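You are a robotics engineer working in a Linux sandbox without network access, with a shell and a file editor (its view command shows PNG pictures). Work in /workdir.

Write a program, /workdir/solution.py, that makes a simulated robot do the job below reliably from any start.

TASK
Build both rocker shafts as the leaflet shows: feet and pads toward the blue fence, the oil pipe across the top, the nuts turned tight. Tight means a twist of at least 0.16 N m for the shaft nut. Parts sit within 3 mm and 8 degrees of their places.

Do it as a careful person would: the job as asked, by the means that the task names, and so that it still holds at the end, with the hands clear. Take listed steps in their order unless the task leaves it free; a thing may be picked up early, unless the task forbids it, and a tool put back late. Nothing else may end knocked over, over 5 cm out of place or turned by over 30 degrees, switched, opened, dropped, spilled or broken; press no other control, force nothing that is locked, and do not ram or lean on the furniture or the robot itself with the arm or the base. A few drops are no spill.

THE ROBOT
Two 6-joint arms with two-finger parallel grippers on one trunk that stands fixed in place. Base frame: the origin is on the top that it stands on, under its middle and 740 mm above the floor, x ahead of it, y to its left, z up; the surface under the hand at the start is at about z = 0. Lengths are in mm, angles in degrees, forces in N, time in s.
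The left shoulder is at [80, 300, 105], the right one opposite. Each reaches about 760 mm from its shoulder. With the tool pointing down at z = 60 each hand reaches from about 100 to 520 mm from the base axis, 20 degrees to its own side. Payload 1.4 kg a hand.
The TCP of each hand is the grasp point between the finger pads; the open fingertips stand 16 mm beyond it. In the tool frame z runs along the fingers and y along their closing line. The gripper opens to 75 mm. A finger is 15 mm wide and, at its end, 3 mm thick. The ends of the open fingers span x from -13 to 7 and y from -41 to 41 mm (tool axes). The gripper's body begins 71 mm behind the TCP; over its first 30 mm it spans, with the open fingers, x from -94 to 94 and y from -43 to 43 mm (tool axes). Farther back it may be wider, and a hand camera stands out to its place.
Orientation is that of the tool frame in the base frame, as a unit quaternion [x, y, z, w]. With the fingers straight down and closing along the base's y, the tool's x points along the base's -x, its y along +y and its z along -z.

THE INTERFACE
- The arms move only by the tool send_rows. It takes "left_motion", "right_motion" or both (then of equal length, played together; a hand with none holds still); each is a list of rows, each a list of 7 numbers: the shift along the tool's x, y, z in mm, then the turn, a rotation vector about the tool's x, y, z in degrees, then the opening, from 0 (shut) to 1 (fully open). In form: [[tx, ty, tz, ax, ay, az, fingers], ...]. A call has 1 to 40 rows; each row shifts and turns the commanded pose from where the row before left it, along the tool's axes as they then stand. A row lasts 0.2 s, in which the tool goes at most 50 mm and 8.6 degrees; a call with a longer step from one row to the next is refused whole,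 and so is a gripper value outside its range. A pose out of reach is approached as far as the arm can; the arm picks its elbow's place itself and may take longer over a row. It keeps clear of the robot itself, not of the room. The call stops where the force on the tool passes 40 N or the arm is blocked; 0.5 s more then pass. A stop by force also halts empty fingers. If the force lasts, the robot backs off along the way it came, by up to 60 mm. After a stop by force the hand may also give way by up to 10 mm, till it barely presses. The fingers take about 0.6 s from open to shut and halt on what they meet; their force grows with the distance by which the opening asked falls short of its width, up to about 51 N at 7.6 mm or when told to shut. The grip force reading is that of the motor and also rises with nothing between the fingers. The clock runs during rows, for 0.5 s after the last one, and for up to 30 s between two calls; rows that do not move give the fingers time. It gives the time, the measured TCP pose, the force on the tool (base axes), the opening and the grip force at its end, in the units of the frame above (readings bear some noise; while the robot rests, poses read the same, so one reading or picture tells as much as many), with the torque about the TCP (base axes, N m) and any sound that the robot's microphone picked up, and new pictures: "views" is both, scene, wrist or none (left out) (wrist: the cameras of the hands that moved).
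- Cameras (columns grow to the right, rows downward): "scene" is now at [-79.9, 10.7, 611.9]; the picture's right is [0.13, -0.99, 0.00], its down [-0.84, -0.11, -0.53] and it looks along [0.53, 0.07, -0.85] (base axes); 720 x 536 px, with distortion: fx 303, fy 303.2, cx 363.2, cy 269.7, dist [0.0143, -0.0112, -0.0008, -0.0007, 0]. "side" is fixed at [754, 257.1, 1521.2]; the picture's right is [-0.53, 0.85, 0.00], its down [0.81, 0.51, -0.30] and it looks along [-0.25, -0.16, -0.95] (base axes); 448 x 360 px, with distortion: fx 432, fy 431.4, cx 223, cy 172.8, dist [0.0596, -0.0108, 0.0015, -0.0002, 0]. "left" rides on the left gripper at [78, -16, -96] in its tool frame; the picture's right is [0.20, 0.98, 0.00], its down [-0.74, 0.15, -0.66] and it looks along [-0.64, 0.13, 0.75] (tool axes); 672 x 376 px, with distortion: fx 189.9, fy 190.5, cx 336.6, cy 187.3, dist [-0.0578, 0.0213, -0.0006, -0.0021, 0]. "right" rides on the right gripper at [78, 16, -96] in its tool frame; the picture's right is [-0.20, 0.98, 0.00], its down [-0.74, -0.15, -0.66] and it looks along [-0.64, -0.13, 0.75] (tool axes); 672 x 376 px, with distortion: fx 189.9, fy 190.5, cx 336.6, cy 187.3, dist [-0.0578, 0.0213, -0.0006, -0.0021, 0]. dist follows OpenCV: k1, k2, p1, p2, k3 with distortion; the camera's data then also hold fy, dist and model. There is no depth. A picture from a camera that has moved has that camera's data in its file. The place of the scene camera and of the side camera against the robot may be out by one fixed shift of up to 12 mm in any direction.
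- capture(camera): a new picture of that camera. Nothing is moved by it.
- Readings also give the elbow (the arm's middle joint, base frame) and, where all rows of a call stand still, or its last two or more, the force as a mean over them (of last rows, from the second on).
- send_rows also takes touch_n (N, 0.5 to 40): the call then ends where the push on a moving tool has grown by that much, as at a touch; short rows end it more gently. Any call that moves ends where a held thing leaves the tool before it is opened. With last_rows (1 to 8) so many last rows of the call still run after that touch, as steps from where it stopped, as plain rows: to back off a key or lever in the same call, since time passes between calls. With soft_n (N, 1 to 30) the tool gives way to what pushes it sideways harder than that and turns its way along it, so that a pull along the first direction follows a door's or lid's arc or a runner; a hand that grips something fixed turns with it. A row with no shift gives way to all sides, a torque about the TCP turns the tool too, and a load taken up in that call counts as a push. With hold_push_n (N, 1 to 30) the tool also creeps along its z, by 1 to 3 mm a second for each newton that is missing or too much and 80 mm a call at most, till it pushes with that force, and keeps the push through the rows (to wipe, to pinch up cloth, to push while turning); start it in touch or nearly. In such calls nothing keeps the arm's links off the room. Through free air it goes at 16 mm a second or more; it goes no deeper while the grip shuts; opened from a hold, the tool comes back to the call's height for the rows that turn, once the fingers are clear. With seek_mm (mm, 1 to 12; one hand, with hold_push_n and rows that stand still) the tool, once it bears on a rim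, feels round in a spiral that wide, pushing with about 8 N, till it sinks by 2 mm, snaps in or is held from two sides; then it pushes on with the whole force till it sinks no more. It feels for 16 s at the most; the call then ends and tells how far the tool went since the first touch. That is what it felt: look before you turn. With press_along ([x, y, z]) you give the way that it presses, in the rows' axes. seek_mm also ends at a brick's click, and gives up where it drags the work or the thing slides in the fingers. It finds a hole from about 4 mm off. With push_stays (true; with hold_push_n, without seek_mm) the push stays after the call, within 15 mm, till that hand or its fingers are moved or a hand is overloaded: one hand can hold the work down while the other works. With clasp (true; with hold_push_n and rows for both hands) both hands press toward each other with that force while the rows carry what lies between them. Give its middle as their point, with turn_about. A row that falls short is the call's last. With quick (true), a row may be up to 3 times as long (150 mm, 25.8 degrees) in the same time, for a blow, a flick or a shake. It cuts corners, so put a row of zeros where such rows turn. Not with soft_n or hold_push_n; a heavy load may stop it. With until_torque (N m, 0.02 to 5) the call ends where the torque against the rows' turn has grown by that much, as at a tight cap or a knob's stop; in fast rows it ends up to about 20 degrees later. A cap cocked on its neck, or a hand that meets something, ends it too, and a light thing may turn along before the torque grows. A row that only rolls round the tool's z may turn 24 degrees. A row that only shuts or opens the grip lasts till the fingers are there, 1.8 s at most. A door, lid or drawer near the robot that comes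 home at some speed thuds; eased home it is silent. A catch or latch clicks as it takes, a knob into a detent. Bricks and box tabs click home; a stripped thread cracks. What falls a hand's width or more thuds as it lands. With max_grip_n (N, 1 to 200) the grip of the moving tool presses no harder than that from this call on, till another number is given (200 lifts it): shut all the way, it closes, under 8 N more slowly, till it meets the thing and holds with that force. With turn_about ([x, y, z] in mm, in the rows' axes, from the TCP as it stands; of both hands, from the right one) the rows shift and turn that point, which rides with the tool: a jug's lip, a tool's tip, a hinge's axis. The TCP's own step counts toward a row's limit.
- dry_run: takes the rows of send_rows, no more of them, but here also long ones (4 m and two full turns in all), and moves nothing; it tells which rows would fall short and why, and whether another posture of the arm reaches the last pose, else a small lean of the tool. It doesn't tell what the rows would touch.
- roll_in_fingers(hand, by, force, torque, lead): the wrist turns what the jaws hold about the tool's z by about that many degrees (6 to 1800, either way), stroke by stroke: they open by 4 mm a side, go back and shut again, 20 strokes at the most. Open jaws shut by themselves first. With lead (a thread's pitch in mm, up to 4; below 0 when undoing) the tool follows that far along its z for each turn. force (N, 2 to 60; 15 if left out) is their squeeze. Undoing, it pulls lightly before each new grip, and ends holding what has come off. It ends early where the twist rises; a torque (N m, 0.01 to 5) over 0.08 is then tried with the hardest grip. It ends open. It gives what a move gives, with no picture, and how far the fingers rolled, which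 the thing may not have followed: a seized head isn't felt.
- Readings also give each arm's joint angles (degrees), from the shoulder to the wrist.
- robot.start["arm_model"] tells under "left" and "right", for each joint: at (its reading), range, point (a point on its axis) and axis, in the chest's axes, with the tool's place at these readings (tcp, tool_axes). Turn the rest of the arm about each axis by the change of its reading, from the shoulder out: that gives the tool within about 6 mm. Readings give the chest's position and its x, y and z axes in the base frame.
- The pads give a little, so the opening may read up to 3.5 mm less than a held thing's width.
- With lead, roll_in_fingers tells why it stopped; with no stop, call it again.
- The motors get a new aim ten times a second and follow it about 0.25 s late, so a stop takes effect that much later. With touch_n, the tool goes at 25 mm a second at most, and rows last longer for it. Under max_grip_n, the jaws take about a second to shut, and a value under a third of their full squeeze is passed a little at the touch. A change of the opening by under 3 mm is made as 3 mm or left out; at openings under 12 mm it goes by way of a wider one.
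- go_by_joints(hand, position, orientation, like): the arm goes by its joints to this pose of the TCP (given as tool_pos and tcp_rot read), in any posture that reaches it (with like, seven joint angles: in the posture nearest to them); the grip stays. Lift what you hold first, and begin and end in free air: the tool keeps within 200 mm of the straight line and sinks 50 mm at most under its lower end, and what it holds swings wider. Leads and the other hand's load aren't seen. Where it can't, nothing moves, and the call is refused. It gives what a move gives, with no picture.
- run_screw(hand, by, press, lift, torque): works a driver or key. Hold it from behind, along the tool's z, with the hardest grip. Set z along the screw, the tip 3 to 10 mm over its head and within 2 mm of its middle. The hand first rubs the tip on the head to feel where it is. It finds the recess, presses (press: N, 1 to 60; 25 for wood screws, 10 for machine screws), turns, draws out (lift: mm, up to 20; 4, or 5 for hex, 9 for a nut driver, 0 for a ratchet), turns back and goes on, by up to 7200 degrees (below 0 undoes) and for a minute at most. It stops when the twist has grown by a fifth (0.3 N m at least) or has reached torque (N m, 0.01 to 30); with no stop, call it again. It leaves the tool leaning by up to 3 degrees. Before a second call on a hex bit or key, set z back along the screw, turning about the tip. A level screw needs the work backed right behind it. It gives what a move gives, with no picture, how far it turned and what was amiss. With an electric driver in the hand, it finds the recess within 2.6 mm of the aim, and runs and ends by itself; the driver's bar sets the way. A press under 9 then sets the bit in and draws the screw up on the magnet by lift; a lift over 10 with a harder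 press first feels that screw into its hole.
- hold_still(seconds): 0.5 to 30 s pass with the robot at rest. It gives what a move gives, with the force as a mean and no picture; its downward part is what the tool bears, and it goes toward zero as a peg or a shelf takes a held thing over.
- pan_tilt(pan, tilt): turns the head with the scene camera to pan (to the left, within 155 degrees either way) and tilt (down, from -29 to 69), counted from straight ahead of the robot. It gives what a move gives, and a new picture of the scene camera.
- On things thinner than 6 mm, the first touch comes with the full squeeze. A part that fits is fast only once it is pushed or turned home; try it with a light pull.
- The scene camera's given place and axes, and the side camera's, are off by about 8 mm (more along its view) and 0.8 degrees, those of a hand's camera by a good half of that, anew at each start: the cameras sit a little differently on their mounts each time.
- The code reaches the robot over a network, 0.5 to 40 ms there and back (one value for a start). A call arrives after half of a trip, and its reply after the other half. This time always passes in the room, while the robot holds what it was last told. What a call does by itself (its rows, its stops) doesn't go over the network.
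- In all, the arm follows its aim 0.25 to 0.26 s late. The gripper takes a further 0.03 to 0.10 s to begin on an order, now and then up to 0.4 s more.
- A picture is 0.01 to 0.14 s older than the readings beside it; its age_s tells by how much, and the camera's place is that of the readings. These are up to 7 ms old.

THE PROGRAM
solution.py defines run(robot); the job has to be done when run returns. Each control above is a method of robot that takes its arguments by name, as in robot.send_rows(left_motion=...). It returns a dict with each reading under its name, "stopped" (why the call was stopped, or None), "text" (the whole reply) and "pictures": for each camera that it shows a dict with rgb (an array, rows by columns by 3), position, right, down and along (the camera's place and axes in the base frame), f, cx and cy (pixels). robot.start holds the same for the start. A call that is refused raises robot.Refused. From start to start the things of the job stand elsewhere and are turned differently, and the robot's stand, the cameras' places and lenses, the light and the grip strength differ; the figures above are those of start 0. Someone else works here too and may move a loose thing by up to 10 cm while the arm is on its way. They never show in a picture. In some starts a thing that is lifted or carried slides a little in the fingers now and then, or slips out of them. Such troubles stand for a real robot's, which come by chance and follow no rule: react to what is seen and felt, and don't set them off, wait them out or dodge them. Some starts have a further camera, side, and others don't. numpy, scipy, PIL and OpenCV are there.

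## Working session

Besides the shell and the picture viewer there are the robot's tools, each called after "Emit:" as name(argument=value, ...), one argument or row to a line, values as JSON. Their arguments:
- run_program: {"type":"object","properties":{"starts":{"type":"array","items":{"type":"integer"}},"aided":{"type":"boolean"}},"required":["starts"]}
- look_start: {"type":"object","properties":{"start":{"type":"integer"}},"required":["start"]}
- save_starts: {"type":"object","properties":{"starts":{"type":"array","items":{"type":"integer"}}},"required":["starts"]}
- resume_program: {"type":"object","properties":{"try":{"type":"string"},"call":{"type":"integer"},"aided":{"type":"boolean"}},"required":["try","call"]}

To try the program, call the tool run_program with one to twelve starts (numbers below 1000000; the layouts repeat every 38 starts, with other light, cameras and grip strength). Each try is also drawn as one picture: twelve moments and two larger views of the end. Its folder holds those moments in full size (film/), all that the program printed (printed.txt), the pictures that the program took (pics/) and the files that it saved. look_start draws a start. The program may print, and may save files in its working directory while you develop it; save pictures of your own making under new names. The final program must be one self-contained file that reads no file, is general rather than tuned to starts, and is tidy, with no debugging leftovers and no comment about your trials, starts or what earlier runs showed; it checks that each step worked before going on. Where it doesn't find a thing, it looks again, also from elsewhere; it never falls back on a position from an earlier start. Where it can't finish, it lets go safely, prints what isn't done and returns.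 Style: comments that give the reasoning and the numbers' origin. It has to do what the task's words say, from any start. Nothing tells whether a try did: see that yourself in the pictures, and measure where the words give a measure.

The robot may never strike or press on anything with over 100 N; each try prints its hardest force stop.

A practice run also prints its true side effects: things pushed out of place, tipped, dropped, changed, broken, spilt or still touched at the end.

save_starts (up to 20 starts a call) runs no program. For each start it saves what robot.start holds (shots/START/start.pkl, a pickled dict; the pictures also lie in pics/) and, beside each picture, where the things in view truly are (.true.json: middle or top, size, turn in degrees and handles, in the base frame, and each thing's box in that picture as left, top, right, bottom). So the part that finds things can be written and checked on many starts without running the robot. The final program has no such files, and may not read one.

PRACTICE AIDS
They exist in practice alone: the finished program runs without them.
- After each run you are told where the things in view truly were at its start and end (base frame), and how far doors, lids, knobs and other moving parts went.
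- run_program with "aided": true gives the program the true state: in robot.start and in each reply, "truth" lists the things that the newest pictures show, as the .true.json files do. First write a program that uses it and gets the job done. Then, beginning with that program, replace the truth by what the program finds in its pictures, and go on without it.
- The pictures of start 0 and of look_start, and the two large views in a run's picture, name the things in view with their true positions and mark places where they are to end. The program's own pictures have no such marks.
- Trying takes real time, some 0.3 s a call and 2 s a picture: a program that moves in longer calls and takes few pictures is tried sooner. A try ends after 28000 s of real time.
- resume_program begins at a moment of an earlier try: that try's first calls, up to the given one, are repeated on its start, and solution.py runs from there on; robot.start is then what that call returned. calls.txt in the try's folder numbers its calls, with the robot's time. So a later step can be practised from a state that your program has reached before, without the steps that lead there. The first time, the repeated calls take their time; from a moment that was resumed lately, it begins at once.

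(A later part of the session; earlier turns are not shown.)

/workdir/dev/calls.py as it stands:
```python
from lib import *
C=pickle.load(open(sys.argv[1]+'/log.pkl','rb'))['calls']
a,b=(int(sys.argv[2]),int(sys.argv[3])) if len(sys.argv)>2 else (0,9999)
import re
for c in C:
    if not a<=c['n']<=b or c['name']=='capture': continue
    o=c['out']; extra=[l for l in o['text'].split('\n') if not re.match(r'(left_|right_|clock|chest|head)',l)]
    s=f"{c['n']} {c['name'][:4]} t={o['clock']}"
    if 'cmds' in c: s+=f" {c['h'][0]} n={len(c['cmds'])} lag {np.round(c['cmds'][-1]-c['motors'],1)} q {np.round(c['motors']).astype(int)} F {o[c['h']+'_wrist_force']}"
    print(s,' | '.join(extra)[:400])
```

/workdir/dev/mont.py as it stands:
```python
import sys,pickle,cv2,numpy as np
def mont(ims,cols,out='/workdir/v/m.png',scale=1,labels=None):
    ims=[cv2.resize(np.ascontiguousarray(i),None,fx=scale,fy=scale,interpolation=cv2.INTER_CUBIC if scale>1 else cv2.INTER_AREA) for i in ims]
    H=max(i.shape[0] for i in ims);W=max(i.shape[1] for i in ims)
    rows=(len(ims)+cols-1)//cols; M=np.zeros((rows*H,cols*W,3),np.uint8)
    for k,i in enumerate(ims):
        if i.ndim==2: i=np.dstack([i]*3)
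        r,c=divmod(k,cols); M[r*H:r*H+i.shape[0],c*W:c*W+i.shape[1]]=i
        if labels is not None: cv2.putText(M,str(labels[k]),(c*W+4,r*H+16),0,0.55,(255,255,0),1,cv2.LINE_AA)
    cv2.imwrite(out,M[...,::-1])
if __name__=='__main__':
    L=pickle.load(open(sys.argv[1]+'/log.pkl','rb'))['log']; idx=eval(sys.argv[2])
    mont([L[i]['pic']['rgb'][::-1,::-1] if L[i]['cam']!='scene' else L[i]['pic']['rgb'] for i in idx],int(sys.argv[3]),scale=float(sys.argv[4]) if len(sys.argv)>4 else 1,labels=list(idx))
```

```bash
cd /workdir; cat dev/lib.py; cat dev/sh.py; ls dev | head -100
```

```text
import glob,pickle,json,sys,time
for _f in sorted(glob.glob('/workdir/src/[a-y]_*.py')): exec(compile(open(_f).read(),_f,'exec'))
sys.path.insert(0,'/workdir/dev')
from mont import mont
from edge import draw
np.set_printoptions(suppress=True,linewidth=170,precision=2)
def start(s): return pickle.load(open(f'/workdir/shots/{s}/start.pkl','rb'))
ALLT=pickle.load(open('/workdir/dev/allt.pkl','rb'))
class FakeRobot:
    Refused=Exception
    def __init__(s,start): s.start=start
def put(arm,pic,lag=None):
    """set an offline arm to the posture at which the picture was taken"""
    v=View(pic); m=inverse(arm.hand,v.frame@inv(nominal_mount(arm.hand))); arm.chain.moved(norm((m-arm.motors)*JOINT_TRAVEL)); arm.motors=m
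    arm.play=BACKLASH*np.clip((lag-m)/0.5,-1,1) if lag is not None else 0*m; arm.q=m-arm.play
    v.cover_gripper(arm.mount,arm.gap); v.frame=arm.tool@arm.mount; return v

def unpack(l):
    if 'jpg' in l['pic'] and 'rgb' not in l['pic']: l['pic']['rgb']=cv2.imdecode(l['pic']['jpg'],1)
    return l
def logview(l):
    v=View(unpack(l)['pic'])
    if l['cam']!='scene': v.cover_gripper(l['mount'],l['gap'])
    if 'frame' in l: v.frame=l['frame']
    if 'mask' in l: v.mask=np.unpackbits(l['mask'])[:v.mask.size].reshape(v.mask.shape)
    return v
def note(*a,**k): pass
# show logged pictures: sh.py run "[idx]" cols scale [crop]
from lib import *
L=pickle.load(open(sys.argv[1]+'/log.pkl','rb'))['log']
if len(sys.argv)<3: print([(i,l['tag']) for i,l in enumerate(L)]); sys.exit()
idx=eval(sys.argv[2]); sc=float(sys.argv[4]); x0,x1,y0,y1=eval(sys.argv[5]) if len(sys.argv)>5 else (0,720,0,536); ims=[]
for i in idx:
    l=L[i]; im=unpack(l)['pic']['rgb']; px=l.get('px',np.zeros((0,2)))
    if 'mask' in l: im=np.where(logview(l).mask[...,None]>0,im//2+np.array([50,0,0],np.uint8),im)
    if l['cam']!='scene': im=im[::-1,::-1]; px=np.array([671,375])-px
    ims.append(draw(im[y0:y1,x0:x1],px-[x0,y0],sc))
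mont(ims,int(sys.argv[3]),labels=[f"{i} {L[i]['tag']}" for i in idx])
all.sh
allt.pkl
arms.pkl
ba.py
base.py
cal1.py
cal2.py
cal3.py
cal4.py
cal5.py
cal6.py
cal7.py
cal8.py
cal9.py
calls.py
cam.py
det.pkl
e1.py
e10.py
e11.py
e12.py
e13.py
e14.py
e15.py
e16.py
e2.py
e3.py
e4.py
e5.py
e6.py
e7.py
e8.py
e9.py
ed.py
edge.py
fing.pkl
fing1.py
fix1.py
fix2.py
fix3.py
fixtures.pkl
h.py
keep.py
keep2.py
keep3.py
keep4.py
kin.py
lag.py
layouts.py
lib.py
mk.sh
mk2.sh
mont.py
notes.txt
parts1.py
sh.py
short.py
sim.py
sv.py
t1.py
t10.py
t11.py
t12.py
t13.py
t14.py
t15.py
t16.py
t17.py
t18.py
t19.py
t2.py
t3.py
t4.py
t5.py
t6.py
t7.py
t8.py
t9.py
t_fix.py
t_kin.py
```

```bash
cd /workdir; ls runs | tail; ls runs/024_start20 runs/024_start20/film; grep -n -E "TROUBLE|STOP|SNAP" runs/024_start20/notes.txt | head -70; cat runs/024_start20/printed.txt | tail -30
```

```text
021_start3
022_start0
022_start1
022_start2
022_start3
023_start0
024_start20
024_start22
024_start27
024_start9
runs/024_start20:
calls.txt
film
film.png
log.pkl
notes.txt
pics
printed.txt
solution.py

runs/024_start20/film:
00_0s.png
01_271s.png
02_754s.png
03_1145s.png
04_1449s.png
05_1592s.png
06_1659s.png
07_1727s.png
08_1778s.png
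09_1864s.png
10_1919s.png
11_1967s.png
46:  50 p19  SNAP 50 0 clock [143.1]
64:  76 p25  SNAP 76 1 clock [193.1]
90: 127 p34  SNAP 127 2 clock [285.6]
108: 154 p40  SNAP 154 3 clock [340.1]
126: 188 p46  SNAP 188 4 clock [397.2]
140: 212 p51  TROUBLE the inlet rocker isn't where it was
167: 262 p63  SNAP 262 5 clock [563.1]
185: 296 p69  SNAP 296 6 clock [624.5]
208: 332 p77  SNAP 332 7 clock [698.3]
213: 339 p78  TROUBLE the fingers met something beside the sleeve
239: 386 p90  SNAP 386 8 clock [832.7]
264: 437 p99  SNAP 437 9 clock [932.8]
270: 448 p101 TROUBLE the exhaust rocker isn't where it was
282: 475 p108 STOP stopped in row 9 (right hand): the held thing left the tool; the commanded pose is now the measured one
283: 476 p108 TROUBLE the right arm was stopped: stopped in row 9 (right hand): the held thing left the tool; the commanded pose is now the measured one
293: 501 p114 TROUBLE the right arm fell short
315: 555 p125 SNAP 555 10 clock [1233.3]
332: 580 p131 SNAP 580 11 clock [1273.3]
349: 602 p137 SNAP 602 12 clock [1310.8]
366: 634 p143 SNAP 634 13 clock [1370.8]
379: 656 p147 TROUBLE the pedestal isn't where it was
401: 703 p158 SNAP 703 14 clock [1534.5]
409: 713 p161 STOP stopped in row 5 (right hand): the held thing left the tool; the commanded pose is now the measured one
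410: 714 p161 TROUBLE the right arm was stopped: stopped in row 5 (right hand): the held thing left the tool; the commanded pose is now the measured one
420: 734 p167 TROUBLE the pipe isn't where it was
430: 755 p173 TROUBLE the pipe isn't where it was
440: 777 p179 TROUBLE the pipe isn't where it was
450: 799 p185 TROUBLE the pipe isn't where it was
460: 821 p191 TROUBLE the pipe isn't where it was
470: 843 p197 TROUBLE the pipe isn't where it was
Trying again, as the inlet rocker isn't where it was.
Trying again, as the fingers met something beside the sleeve.
Trying again, as the exhaust rocker isn't where it was.
Trying again, as the right arm was stopped: stopped in row 9 (right hand): the held thing left the tool; the commanded pose is now the measured one.
Trying again, as the right arm fell short.
Trying again, as the pedestal isn't where it was.
Trying again, as the right arm was stopped: stopped in row 5 (right hand): the held thing left the tool; the commanded pose is now the measured one.
Trying again, as the pipe isn't where it was.
Trying again, as the pipe isn't where it was.
Trying again, as the pipe isn't where it was.
Trying again, as the pipe isn't where it was.
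Trying again, as the pipe isn't where it was.
Trying again, as the pipe isn't where it was.
Stopped, as the pipe couldn't be fitted. Not fitted: pipe, nut, nut.
```

View /workdir/start0/pics/000_scene.png

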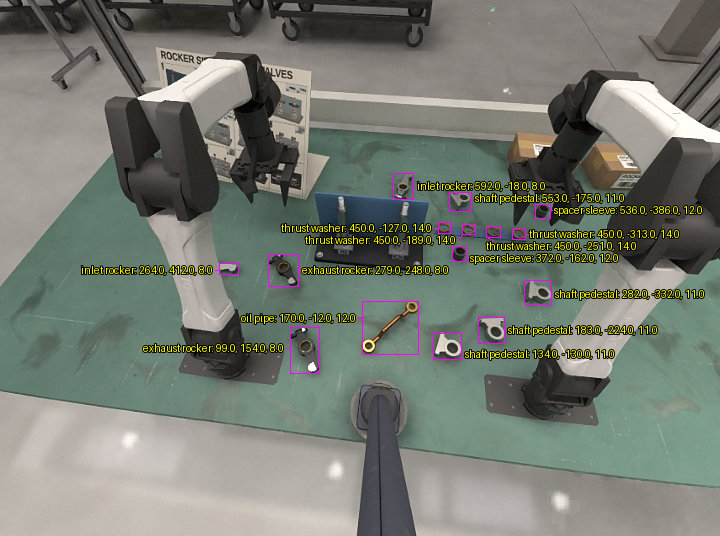

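```bash
cd /workdir; sed -n '126,145p;208,216p;264,316p;366,425p' runs/024_start20/notes.txt | cut -c1-230
```

```text
 188 p46  SNAP 188 4 clock [397.2]
 188 p46  survey []
 188 p46  plan inlet rocker direct -inf ideal 23.98
 188 p46    chosen 10.92 left [520.  115.7] pitch 40 heading -12.50 to [ 324.7 -221.5] -64.33 drop None
 194 p47    see inlet rocker [-0.1 -0.  -0.1  0.  -0.1 -0.   0.3 -0.3 -0.1] 0.76 colour 0.00
 197 p48    see inlet rocker [ 0.7  0.1  0.6 -0.  -0.1  0.  -0.2 -0.3 -0. ] 0.76 colour 0.00
 198 p48    grasp off [ 0.3  0.3  0.1 -0.  -0.3  0.2] gap 32.50
 200 p49    load [-0.5 -0.5 -1.   0.1  1.5 -0.5] 0.73 15.58 slid [-0.1  0.2  1.1 -0.2 -1.1  0.2] 0.77 18.14
 203 p49    set down [ 1.7 -0.2 -0.6 -0.2 -0.4  0.2]
 206 p49  survey []
 206 p49  plan inlet rocker direct 21.48 ideal 23.98
 206 p49    chosen 21.48 left [ 325.3 -223.2] pitch 40 heading 25.00 to [356.2 115.6] -89.81 drop 4.10
 209 p50    see inlet rocker [ 0.  -0.   0.   0.  -0.  -0.  -0.4  0.2  0.9] 0.70 colour 0.18
 212 p51    see inlet rocker [ 0.1  0.2  0.3  0.   0.  -0.  -0.2 -0.7  1.2] 0.68 colour 0.34
 212 p51  TROUBLE the inlet rocker isn't where it was
 229 p56    found pip(264,131)1.40 inl(166,177)1.15 exh(168,258)1.12 inl(323,-223)0.99 exh(377,287)0.96 sle(231,-304)0.90 was(444,-250)0.90 nut(279,246)0.89 was(445,-313)0.89 sle(630,-226)0.60 nut(513,391)0.53
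 229 p56    found pip(263,131)1.41 inl(165,176)1.16 exh(167,257)1.11 ped(125,-62)1.03 exh(375,286)0.99 was(447,-253)0.99 inl(324,-226)0.97 sle(231,-308)0.97 was(447,-316)0.95 nut(278,245)0.86 sle(634,-229)0.55 nut(513,391)0.53
 229 p56    found pip(267,132)1.41 inl(168,177)1.17 exh(171,260)1.10 ped(128,-60)1.04 inl(324,-223)0.97 exh(380,289)0.93 nut(282,247)0.91 sle(231,-303)0.90 was(444,-250)0.87 was(444,-312)0.83 nut(519,393)0.59 sle(631,-227)0.58
 229 p56    found pip(264,130)1.38 inl(165,175)1.17 exh(166,256)1.11 ped(126,-63)1.07 exh(375,286)0.98 nut(279,244)0.87 nut(513,392)0.51
 229 p56    found pip(269,132)1.20 ped(130,-62)1.08 inl(325,-224)0.99 was(446,-251)0.94 was(445,-313)0.91 sle(232,-304)0.87 sle(632,-228)0.57
 332 p77  SNAP 332 7 clock [698.3]
 332 p77  survey []
 332 p77  plan sleeve direct 24.58 ideal 28.00
 332 p77    chosen 24.58 left [ 232.9 -305.3] pitch 40 heading -0.00 to [356.7 -14.4] 0.19 drop 0.00
 338 p78    see sleeve [-0.9 -0.1 -0.9  0.  -0.1 -0.  -0.2  1.   0. ] 0.87 colour 0.00
 339 p78  TROUBLE the fingers met something beside the sleeve
 357 p83    found pip(264,132)1.41 inl(166,177)1.15 exh(168,258)1.10 ped(127,-60)1.03 sle(231,-304)0.91 was(444,-250)0.90 was(445,-313)0.88 nut(279,246)0.86 nut(514,391)0.58
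 357 p83    found pip(263,131)1.41 inl(165,176)1.17 exh(167,257)1.11 ped(125,-62)1.03 was(446,-253)0.98 sle(231,-308)0.97 was(447,-316)0.95 nut(278,245)0.84 nut(514,391)0.54
 357 p83    found pip(267,132)1.41 inl(168,177)1.18 exh(171,259)1.10 sle(231,-303)0.94 nut(282,247)0.92 was(445,-250)0.87 was(444,-312)0.82 nut(518,393)0.57
 437 p99  SNAP 437 9 clock [932.8]
 437 p99  survey []
 437 p99  plan exhaust rocker direct -inf ideal 28.00
 437 p99    chosen 13.53 right [167.  256.7] pitch 45 heading -167.50 to [ 348.8 -189.9] 163.63 drop None
 443 p100   see exhaust rocker [-0.3  0.1 -0.3 -0.   0.   0.  -0.2  1.7 -0.6] 0.76 colour 0.00
 448 p101   see exhaust rocker [ 0.2 -0.1  0.1  0.  -0.1 -0.  -0.3 -0.2 -0. ] 0.71 colour 0.33
 448 p101 TROUBLE the exhaust rocker isn't where it was
 466 p106   found pip(264,132)1.41 exh(168,258)1.13 ped(127,-61)1.03 was(444,-250)0.90 was(445,-313)0.89 nut(279,246)0.86 nut(513,391)0.56
 466 p106   found pip(263,131)1.41 exh(167,257)1.13 ped(125,-62)1.02 was(446,-253)0.98 was(447,-316)0.95 nut(278,245)0.86 nut(513,392)0.55
 466 p106   found pip(267,132)1.41 exh(171,259)1.11 ped(128,-60)1.04 nut(282,247)0.90 was(445,-250)0.88 was(444,-312)0.84 nut(519,393)0.59
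 466 p106   found pip(264,130)1.38 exh(166,256)1.12 ped(126,-63)1.07 nut(279,244)0.88 nut(514,392)0.51
 466 p106   found pip(269,132)1.23 ped(130,-62)1.08 was(446,-251)0.94 was(445,-313)0.91
 466 p106 survey []
 466 p106 plan exhaust rocker direct -inf ideal 28.00
 466 p106   chosen 12.71 right [167.1 257.5] pitch 45 heading -155.00 to [ 348.8 -189.9] -131.10 drop None
 471 p107   see exhaust rocker [-0.2  0.  -0.1  0.  -0.  -0.   0.6  1.4 -0.4] 0.77 colour 0.00
 473 p108   see exhaust rocker [-0.  -0.  -0.2  0.  -0.  -0.  -0.4 -0.3 -0.8] 0.69 colour 0.00
 474 p108   grasp off [-0.9 -0.1 -1.7 -0.6  0.1 -0.4] gap 32.90
 475 p108 STOP stopped in row 9 (right hand): the held thing left the tool; the commanded pose is now the measured one
 476 p108 TROUBLE the right arm was stopped: stopped in row 9 (right hand): the held thing left the tool; the commanded pose is now the measured one
 494 p113   found pip(264,132)1.41 exh(170,245)1.11 ped(127,-61)1.03 was(445,-250)0.91 was(445,-313)0.88 nut(279,245)0.88 nut(514,391)0.56
 494 p113   found pip(263,131)1.41 exh(168,244)1.11 ped(125,-62)1.03 was(446,-253)0.98 was(447,-316)0.95 nut(278,245)0.84 nut(514,391)0.56
 494 p113   found pip(267,132)1.41 exh(172,247)1.11 ped(128,-60)1.05 nut(282,247)0.91 was(445,-250)0.87 was(444,-311)0.84 nut(519,393)0.60
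 494 p113   found pip(264,130)1.38 exh(168,243)1.09 ped(126,-63)1.07 nut(279,245)0.87 nut(514,391)0.52
 494 p113   found pip(269,132)1.24 ped(130,-62)1.08 was(446,-251)0.95 was(445,-313)0.90
 494 p113 survey []
 494 p113 plan exhaust rocker direct 13.97 ideal 28.00
 494 p113   chosen 13.97 right [172.5 247.1] pitch 40 heading 167.50 to [356.7 -14.4] -89.81 drop 8.10
 499 p114   see exhaust rocker [-0.4  0.  -0.3 -0.  -0.   0.   3.5 -2.   0.1] 0.84 colour 0.00
 501 p114 TROUBLE the right arm fell short
 519 p119   found pip(264,132)1.41 exh(170,245)1.12 ped(127,-60)1.04 was(445,-250)0.89 was(445,-313)0.88 nut(279,245)0.88 nut(514,391)0.53
 519 p119   found pip(263,131)1.41 exh(168,244)1.12 ped(125,-62)1.02 was(447,-253)0.98 was(447,-316)0.95 nut(278,245)0.85 nut(513,391)0.48
 519 p119   found pip(267,132)1.41 exh(172,246)1.13 ped(128,-60)1.05 nut(282,247)0.91 was(444,-250)0.87 was(444,-312)0.82 nut(519,393)0.57
 519 p119   found pip(264,130)1.39 exh(168,244)1.11 ped(126,-63)1.06 nut(279,244)0.89 nut(515,392)0.50
 519 p119   found pip(269,132)1.21 ped(130,-62)1.09 was(446,-251)0.93 was(445,-313)0.90
 519 p119 survey []
 519 p119 plan exhaust rocker direct 8.98 ideal 28.00
 519 p119   chosen 8.98 right [172.5 246.9] pitch 25 heading 167.50 to [356.7 -14.4] -89.81 drop 8.10
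 524 p120   see exhaust rocker [-0.2 -0.  -0.3 -0.  -0.   0.   3.2 -1.8 -0.1] 0.83 colour 0.00
 530 p121   see exhaust rocker [-0.1 -0.  -0.3 -0.  -0.   0.  -0.2 -0.2 -0. ] 0.80 colour 0.00
 534 p121   grasp off [ 0.1 -0.  -0.7  0.   0.   0.1] gap 32.50
 536 p122   load [ 0.7  0.1 -0.7 -0.1 -0.6  1.4] 0.81 22.78 slid [-0. -0. -0.  0. -0. -0.] 0.81 22.67
 538 p123   load [ 0.   0.1  0.  -0.  -0.  -0.3] 0.77 20.57 slid [-0.1  0.2  0.1 -0.   0.2 -0.8] 0.78 21.31
 538 p123   fixture [ 0.5 -0.4  0.8 -0.  -0.   0.1] 0.69 197
 543 p124   load [ 0.  -0.1 -0.1  0.  -0.5  0.2] 0.69 14.07 slid [ 0.1 -0.1 -0.1  0.  -0.1  0. ] 0.71 15.17
 543 p124   fixture [ 0.1  0.8  0.4 -0.1 -0.   0.1] 0.69 209
 548 p124   entry [  1.2   2.2 121.3  -0.7   0.1  -0.5] [6.1 4.7 1.5]
 549 p124   down 114.10 [ -0.8   0.5 114.1  -0.2   0.1  -0.2] [6.8 3.8 0.9]
 552 p124 lookout right 1.04 231.53
 555 p125   fixture [ 0.5  0.3 -0.5 -0.  -0.  -0.3] 0.70 116
 555 p125   seated exhaust rocker 106.00 [-0.2 -0.6 -0.4 -1.7] 0.66 71 colour 0.00
 555 p125 SNAP 555 10 clock [1233.3]
 555 p125 survey []
 634 p143 SNAP 634 13 clock [1370.8]
 634 p143 survey []
 634 p143 plan pedestal direct -inf ideal 28.00
 634 p143   chosen 21.75 left [130.2 -62. ] pitch 5 heading -0.00 to [171.7  40. ] 39.81 drop None
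 637 p144   see pedestal [ 0.   0.   0.2 -0.   0.  -0.   0.7 -3.3  0.5] 0.75 colour 0.00
 641 p145   see pedestal [-0.  -0.1 -0.   0.   0.  -0.  -0.1  0.4 -0.3] 0.64 colour 0.10
 642 p145   grasp off [ 0.1 -0.4  0.2  0.1 -0.1 -0.3] gap 45.60
 644 p146   load [ 0.8 -0.2  0.3 -0.  -0.6 -0.1] 0.71 17.64 slid [-0.2 -0.   0.2 -0.   0.1  0.1] 0.71 17.54
 647 p146   set down [ 1.1  1.5  1.6  0.3 -0.1 -0.1]
 650 p146 survey []
 650 p146 plan pedestal direct 27.50 ideal 28.00
 650 p146   chosen 27.50 right [171.6  41.8] pitch 30 heading 95.00 to [356.7 -14.4] -89.81 drop 0.00
 656 p147   see pedestal [ 0.   0.   0.  -0.   0.   0.   2.8  2.1 -0.2] 0.06 colour 0.00
 656 p147 TROUBLE the pedestal isn't where it was
 673 p152   found pip(264,132)1.40 ped(130,-27)1.04 nut(280,245)0.89 nut(514,391)0.52
 673 p152   found pip(263,131)1.41 ped(128,-29)1.04 nut(278,244)0.84 nut(513,391)0.55
 673 p152   found pip(267,132)1.41 ped(131,-28)1.01 nut(283,247)0.90 nut(519,393)0.58
 673 p152   found pip(264,130)1.38 ped(129,-30)1.10 nut(278,244)0.86 nut(514,392)0.54
 673 p152   found pip(269,131)1.23 ped(133,-29)1.09
 673 p152 survey []
 673 p152 plan pedestal direct 27.50 ideal 28.00
 673 p152   chosen 27.50 right [129.2 -30.7] pitch 30 heading 95.00 to [356.7 -14.4] -89.81 drop 0.00
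 678 p153   see pedestal [ 0.1  0.   0.2 -0.   0.   0.   2.3  0.4 -0.6] 0.71 colour 0.00
 681 p154   see pedestal [ 0.   0.1 -0.2  0.  -0.  -0.   0.2  0.6  0.5] 0.68 colour 0.14
 682 p154   grasp off [-0.7  0.9 -1.4  0.2 -0.1  0.4] gap 32.90
 684 p155   load [ 1.1  0.2 -0.4 -0.   0.4 -0.2] 0.68 12.52 slid [ 0.3 -0.1 -0.2  0.   0.2 -0.1] 0.67 12.38
 686 p156   load [ 0.2  0.1  0.1  0.  -0.3 -0.1] 0.76 15.98 slid [ 0.4  0.  -0.2  0.   0.  -0.1] 0.76 16.21
 686 p156   fixture [-0.1  0.2 -0.5  0.1 -0.1  0.1] 0.75 139
 691 p157   load [-0.2 -0.1 -0.1  0.  -0.4 -0.2] 0.73 15.33 slid [-0.1 -0.   0.   0.   0.  -0. ] 0.73 15.37
 691 p157   fixture [ 0.1  0.3  0.5  0.1  0.  -0. ] 0.74 135
 696 p157   entry [ -1.8  -1.  127.5   0.1  -0.    0.5] [4.8 5.1 1.8]
 697 p157   down 126.00 [ -0.2   0.6 125.7   0.    0.2   0.1] [3.7 4.9 1.4]
 700 p157 lookout right 1.13 45.37
 703 p158   fixture [ 0.1  0.3  0.6 -0.1  0.1 -0.2] 0.68 119
 703 p158   seated pedestal 126.00 [-0.3 -1.4  0.3  0.2] 0.86 75 colour 0.00
 703 p158 SNAP 703 14 clock [1534.5]
 703 p158 survey []
 703 p158 plan pipe direct 27.25 ideal 26.50
 703 p158   chosen 27.25 right [264.3 132.4] pitch 35 heading -0.00 to [356.4  50.6] 90.19 drop 0.00
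 706 p159   see pipe [ 0.3 -0.   0.5 -0.   0.   0.  -1.   0.7 -0.1] 0.83 colour 0.00
 709 p160   see pipe [-0.  -0.   0.2 -0.   0.   0.  -0.6  0.1  0.1] 0.72 colour 0.00
 710 p160   grasp off [ 0.3  0.1  0.7 -0.  -0.1  0.3] gap 7.80
 712 p161   load [-0.1 -0.   0.1 -0.1 -0.2 -0.4] 0.74 27.55 slid [ 0. -0. -0. -0.  0. -0.] 0.74 27.63
 713 p161 STOP stopped in row 5 (right hand): the held thing left the tool; the commanded pose is now the measured one
 714 p161 TROUBLE the right arm was stopped: stopped in row 5 (right hand): the held thing left the tool; the commanded pose is now the measured one
 730 p166   found pip(217,126)1.36 nut(279,245)0.86 nut(513,391)0.57
 730 p166   found pip(216,124)1.37 nut(278,245)0.84 nut(513,391)0.47
 730 p166   found pip(219,127)1.33 nut(282,246)0.88 nut(519,393)0.56
 730 p166   found pip(216,123)1.32 nut(278,244)0.87 nut(514,391)0.48
 730 p166   found was(249,68)0.91
 730 p166 survey []
 730 p166 plan pipe direct 18.74 ideal 26.50
 730 p166   chosen 18.74 left [216.5 124.6] pitch 35 heading -0.00 to [356.4  50.6] -89.81 drop 0.00
 734 p167   see pipe [-0.2 -0.  -0.5  0.  -0.   0.   9.8  2.   4.7] 0.39 colour 0.00
 734 p167 TROUBLE the pipe isn't where it was
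 751 p172   found pip(217,126)1.35 nut(280,245)0.88 nut(513,391)0.57
 751 p172   found pip(216,124)1.36 nut(277,245)0.83 nut(513,391)0.52
 751 p172   found pip(218,127)1.34 nut(282,247)0.89 nut(519,394)0.59
 751 p172   found pip(217,123)1.33 nut(278,244)0.87 nut(514,392)0.50
 751 p172   found was(249,68)0.91
```

```bash
cd /workdir/dev; export OMP_NUM_THREADS=1; python sh.py ../runs/024_start20 "[51,78,101,108,161,167]" 3 1.6 "(150,500,60,330)"; python calls.py ../runs/024_start20 336 341 | cut -c1-260;  python calls.py ../runs/024_start20 499 502 | cut -c1-260; python calls.py ../runs/024_start20 711 716 | cut -c1-260
```

```text
336 send t=718.1 l n=41 lag [-0.1  1.  -1.1 -0.8  0.5  0.5] q [-74  57  39  43   4   1] F [-2.8, 10.4, -2.0] left joints allow a turn about the tool's z of: [120.0, -120.0]
337 send t=719.2 l n=2 lag [-0.2  1.1 -0.6 -0.5  0.3  0.3] q [-74  57  38  42   4   1] F [-3.5, 12.0, -3.5] left joints allow a turn about the tool's z of: [120.0, -120.0]
339 send t=722.2 l n=11 lag [ 0.4 -1.5  1.3 -1.4 -0.5  0.3] q [-73  59  43  36   4   1] F [2.4, -9.5, 0.8] left joints allow a turn about the tool's z of: [120.0, -120.0]
340 go_b t=722.9 
341 send t=723.8 l n=2 lag [ 0.1  0.1 -0.4  0.3 -0.   0.1] q [-73  59  43  36   4   1] F [0.3, 0.9, -0.4] left joints allow a turn about the tool's z of: [120.0, -120.0]
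500 send t=1113.7 right hand out of reach, approached as far as the arm can: row 6 (row 6: the arm would meet the robot's body; short by 7.0 mm and 0.0 degrees) | right joints allow a turn about the tool's z of: [100.0, 0.0]
501 go_b t=1114.5 r n=10 lag [ 0.6  2.4  2.3 -3.4  0.9  0.7] q [80 38 80 22  7 11] F [-0.3, 0.2, 0.1] 
502 go_b t=1115.2 
711 send t=1549.5 r n=10 lag [-0.3 -1.8 -1.6  0.6 -0.8 -0.6] q [ 60  23  93  32 -18 -23] F [-1.5, -0.4, -4.5] right joints allow a turn about the tool's z of: [140.0, -90.0]
713 send t=1551.6 right joints allow a turn about the tool's z of: [150.0, -90.0] | stopped in row 5 (right hand): the held thing left the tool; the commanded pose is now the measured one
714 go_b t=1552.3 r n=13 lag [-10.9   7.7 -15.4  18.6  -2.7 -15.9] q [ 52  21  65  55 -26 -25] F [-0.5, 0.2, -0.3] 
715 go_b t=1553.0 
716 send t=1554.2 r n=2 lag [-0.1  0.  -0.   0.  -0.  -0.1] q [ 52  21  65  55 -26 -25] F [0.3, 0.2, -0.6] right joints allow a turn about the tool's z of: [150.0, -90.0]
```

View /workdir/v/m.png

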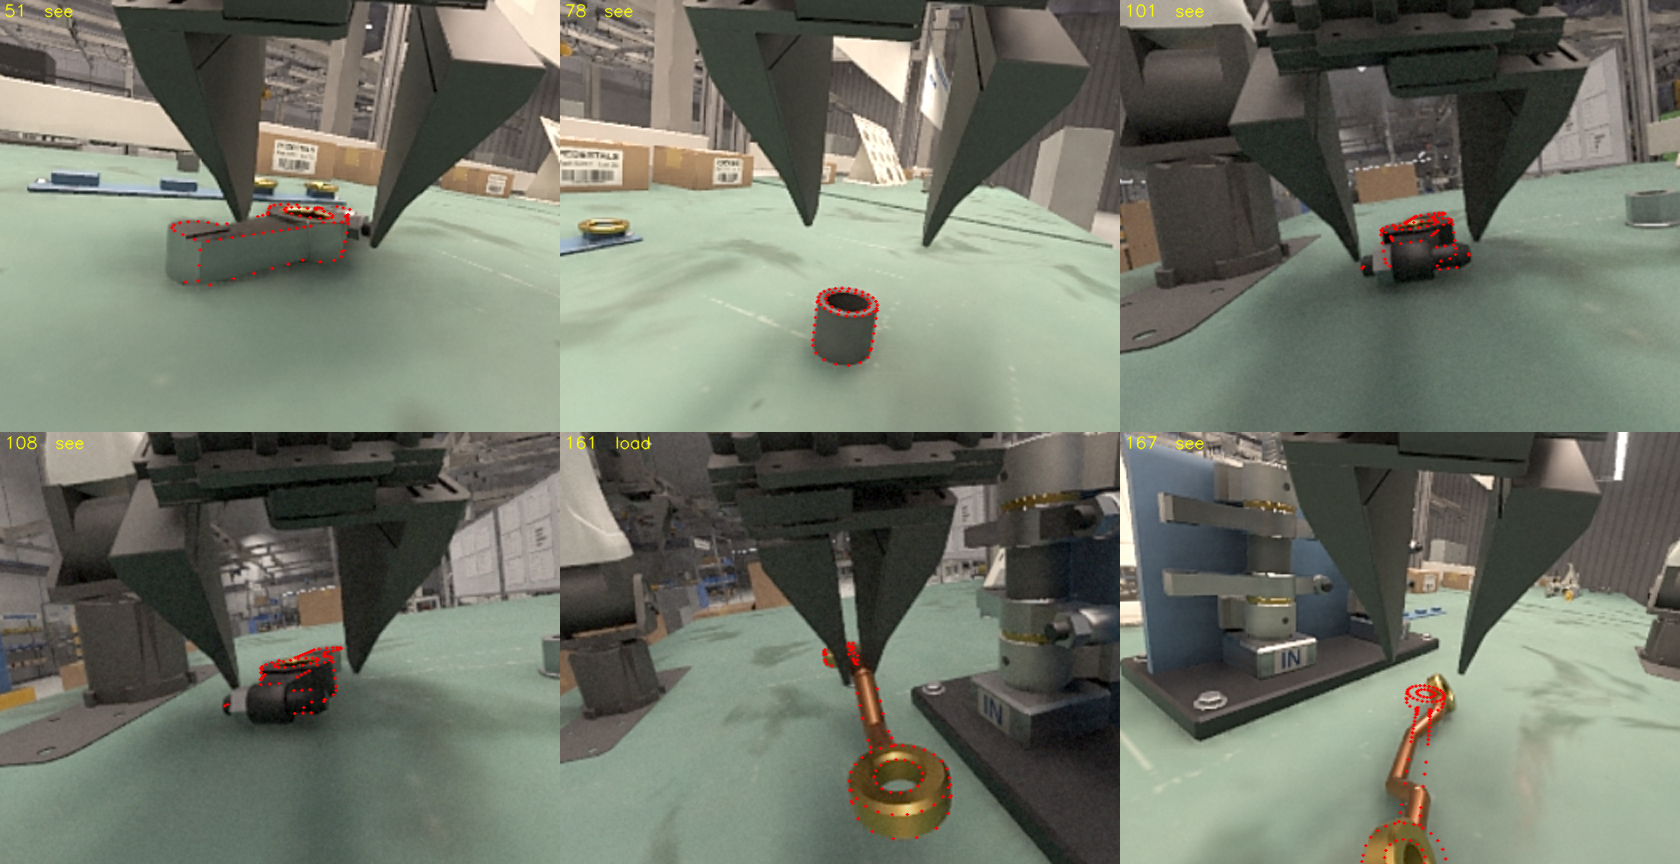

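```bash
cd /workdir/dev; cat sim.py; cat t12.py; cat ed.py
```

```text
# kinematic stand-in for the robot: no physics, no pictures
class Sim:
    class Refused(Exception): pass
    def __init__(s,st):
        s.start=st; s.job=None; s.t=0; s.strokes=0; s.rows=0; s.pics=0; s.gap={h:75. for h in SIDE}
        s.m={h:inverse(h,pose(Rotation.from_quat(st[h+'_tcp_rot']).as_matrix(),st[h+'_tool_pos'])) for h in SIDE}; s.c={h:forward(h,s.m[h]) for h in SIDE}
    def reply(s,stopped=None):
        o=dict(stopped=stopped,clock=s.t,text='',pictures={})
        for h in SIDE:
            T=forward(h,s.m[h]); o.update({h+'_tool_pos':T[:3,3],h+'_tcp_rot':Rotation.from_matrix(T[:3,:3]).as_quat(),h+'_finger_gap':s.gap[h],h+'_wrist_force':[0,0,0],h+'_wrist_torque':[0,0,0.6 if s.strokes>=19 else 0.1]})
        return o
    def go_by_joints(s,hand,position,orientation,like): s.c[hand]=pose(Rotation.from_quat(orientation).as_matrix(),position); s.t+=0.7; return s.reply()
    def send_rows(s,until_torque=None,**k):
        for h in SIDE:
            a=s.job.arms[h]
            for r in k.get(h+'_motion',()):
                assert norm(r[:3])<=50 and norm(r[3:6])<=8.6 and 0<=r[6]<=1,r
                s.c[h]=s.c[h]@nudge(r[:6]); c=inverse(h,s.c[h]); s.m[h]=np.clip(s.m[h],c-a.lag(c,np.ones(6)),c-a.lag(c,-np.ones(6))); s.gap[h]=r[6]*75 if r[6] else a.width-1; s.t+=0.2; s.rows+=1
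        s.t+=0.5
        if until_torque:
            s.strokes=s.strokes%19+1
            if s.strokes==19: return s.reply('torque')
        return s.reply()
    def capture(s,camera): s.pics+=1; return dict(pictures={camera:s.start['pictures'][camera]})
    def pan_tilt(s,pan,tilt):
        o=s.reply(); o['pictures']['scene']=s.start['pictures']['scene']; return o
NAME={'shaft pedestal':PEDESTAL,'thrust washer':WASHER,'inlet rocker':INLET,'exhaust rocker':EXHAUST,'spacer sleeve':SLEEVE,'oil pipe':PIPE,'shaft nut':NUT}
OFF={PEDESTAL:(0,6.2),INLET:(-8,1),EXHAUST:(-4,1)}
def true_parts(s):
    out=[]
    for t in ALLT[s%38]:
        k=NAME[t['name']]; o=OFF.get(k,(0,0)); out.append(Part(k,flat(*t['centre'][:2],t['foot_top_z'][0],t['yaw']+30*(k is NUT))@flat(-o[0],-o[1]),1.3))
    return out
def blind(s):
    global find_fixture
    F=pickle.load(open('/workdir/dev/fixtures.pkl','rb'))[s]
    find_fixture=lambda v:(0.8,F,np.eye(4))
    Fit.search=lambda s,*a,**k:s
    def refine(s,*a,**k):
        s.support,s.count=0.8,100
        return s
    Fit.refine=refine
    V=View(start(0)['pictures']['left'])
    def look(s): s.robot.r.pics+=1; V.frame=s.tool@s.mount; return V
    Arm.look=look
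    globals()['colour_doubt']=lambda *a:0
    def see_nut(s,work,frame,spread): return shifted(frame,(0,0,5)) if spread>4 else shifted(frame,(0,0,158-frame[2,3])) if s.robot.r.strokes>=19 else frame
    Hand.see_nut=see_nut
    def take_in(b,view,c):
        if not hasattr(b,'done'):
            b.done=1; b.parts=true_parts(s); n=[p for p in b.parts if p.kind is NUT][0]
            for d in np.random.default_rng(0).uniform(-120,120,(200,2)):
                p=Part(NUT,shifted(n.frame,(*d,0)),1.3); x=np.array([[*p.frame[:2,3],0,40]])
                if JOB[0].room().gaps(x,False)[0]>0 and p.frame[0,3]>120: b.parts.append(p); break
    Bench.take_in=take_in
    def head_views(j):
        if not hasattr(j,'v0'): j.v0=j.head_view(0,0)
        _hv(j); return [j.v0]
    _hv=Job.head_views; Job.head_views=head_views
    _init=Job.__init__
    def init(j,r): _init(j,r); r.r.job=j; JOB[:]=[j]
    Job.__init__=init
exec(open("/workdir/dev/lib.py").read())
for f in ('h','sim'): exec(compile(open(f'/workdir/dev/{f}.py').read(),f+'.py','exec'))
S=int(sys.argv[1]); r=Sim(start(S)); blind(S); t=time.time(); snap=lambda j:note('SNAP',len(j.work.fitted))
def save(**k): open(f'/tmp/notes{S}.txt','w').write('\n'.join(NOTES))
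if len(sys.argv)>2: exec(sys.argv[2])
run(r); print(S,'robot s',round(r.t),'calls',len(CALLS),'rows',r.rows,'pics',r.pics,'cpu',round(time.time()-t),'staged',sum('drop None' in n for n in NOTES))
def sub(f,a,b):
    f='/workdir/'+f; s=open(f).read(); assert s.count(a)==1,(f,a,s.count(a)); open(f,'w').write(s.replace(a,b))
def cut(f,a,b,new):
    "replace from the start of a up to (not including) b"
    f='/workdir/'+f; s=open(f).read(); assert s.count(a)==1,(f,a,s.count(a)); i=s.index(a); j=s.index(b,i+1) if b else len(s); open(f,'w').write(s[:i]+new+s[j:])
```

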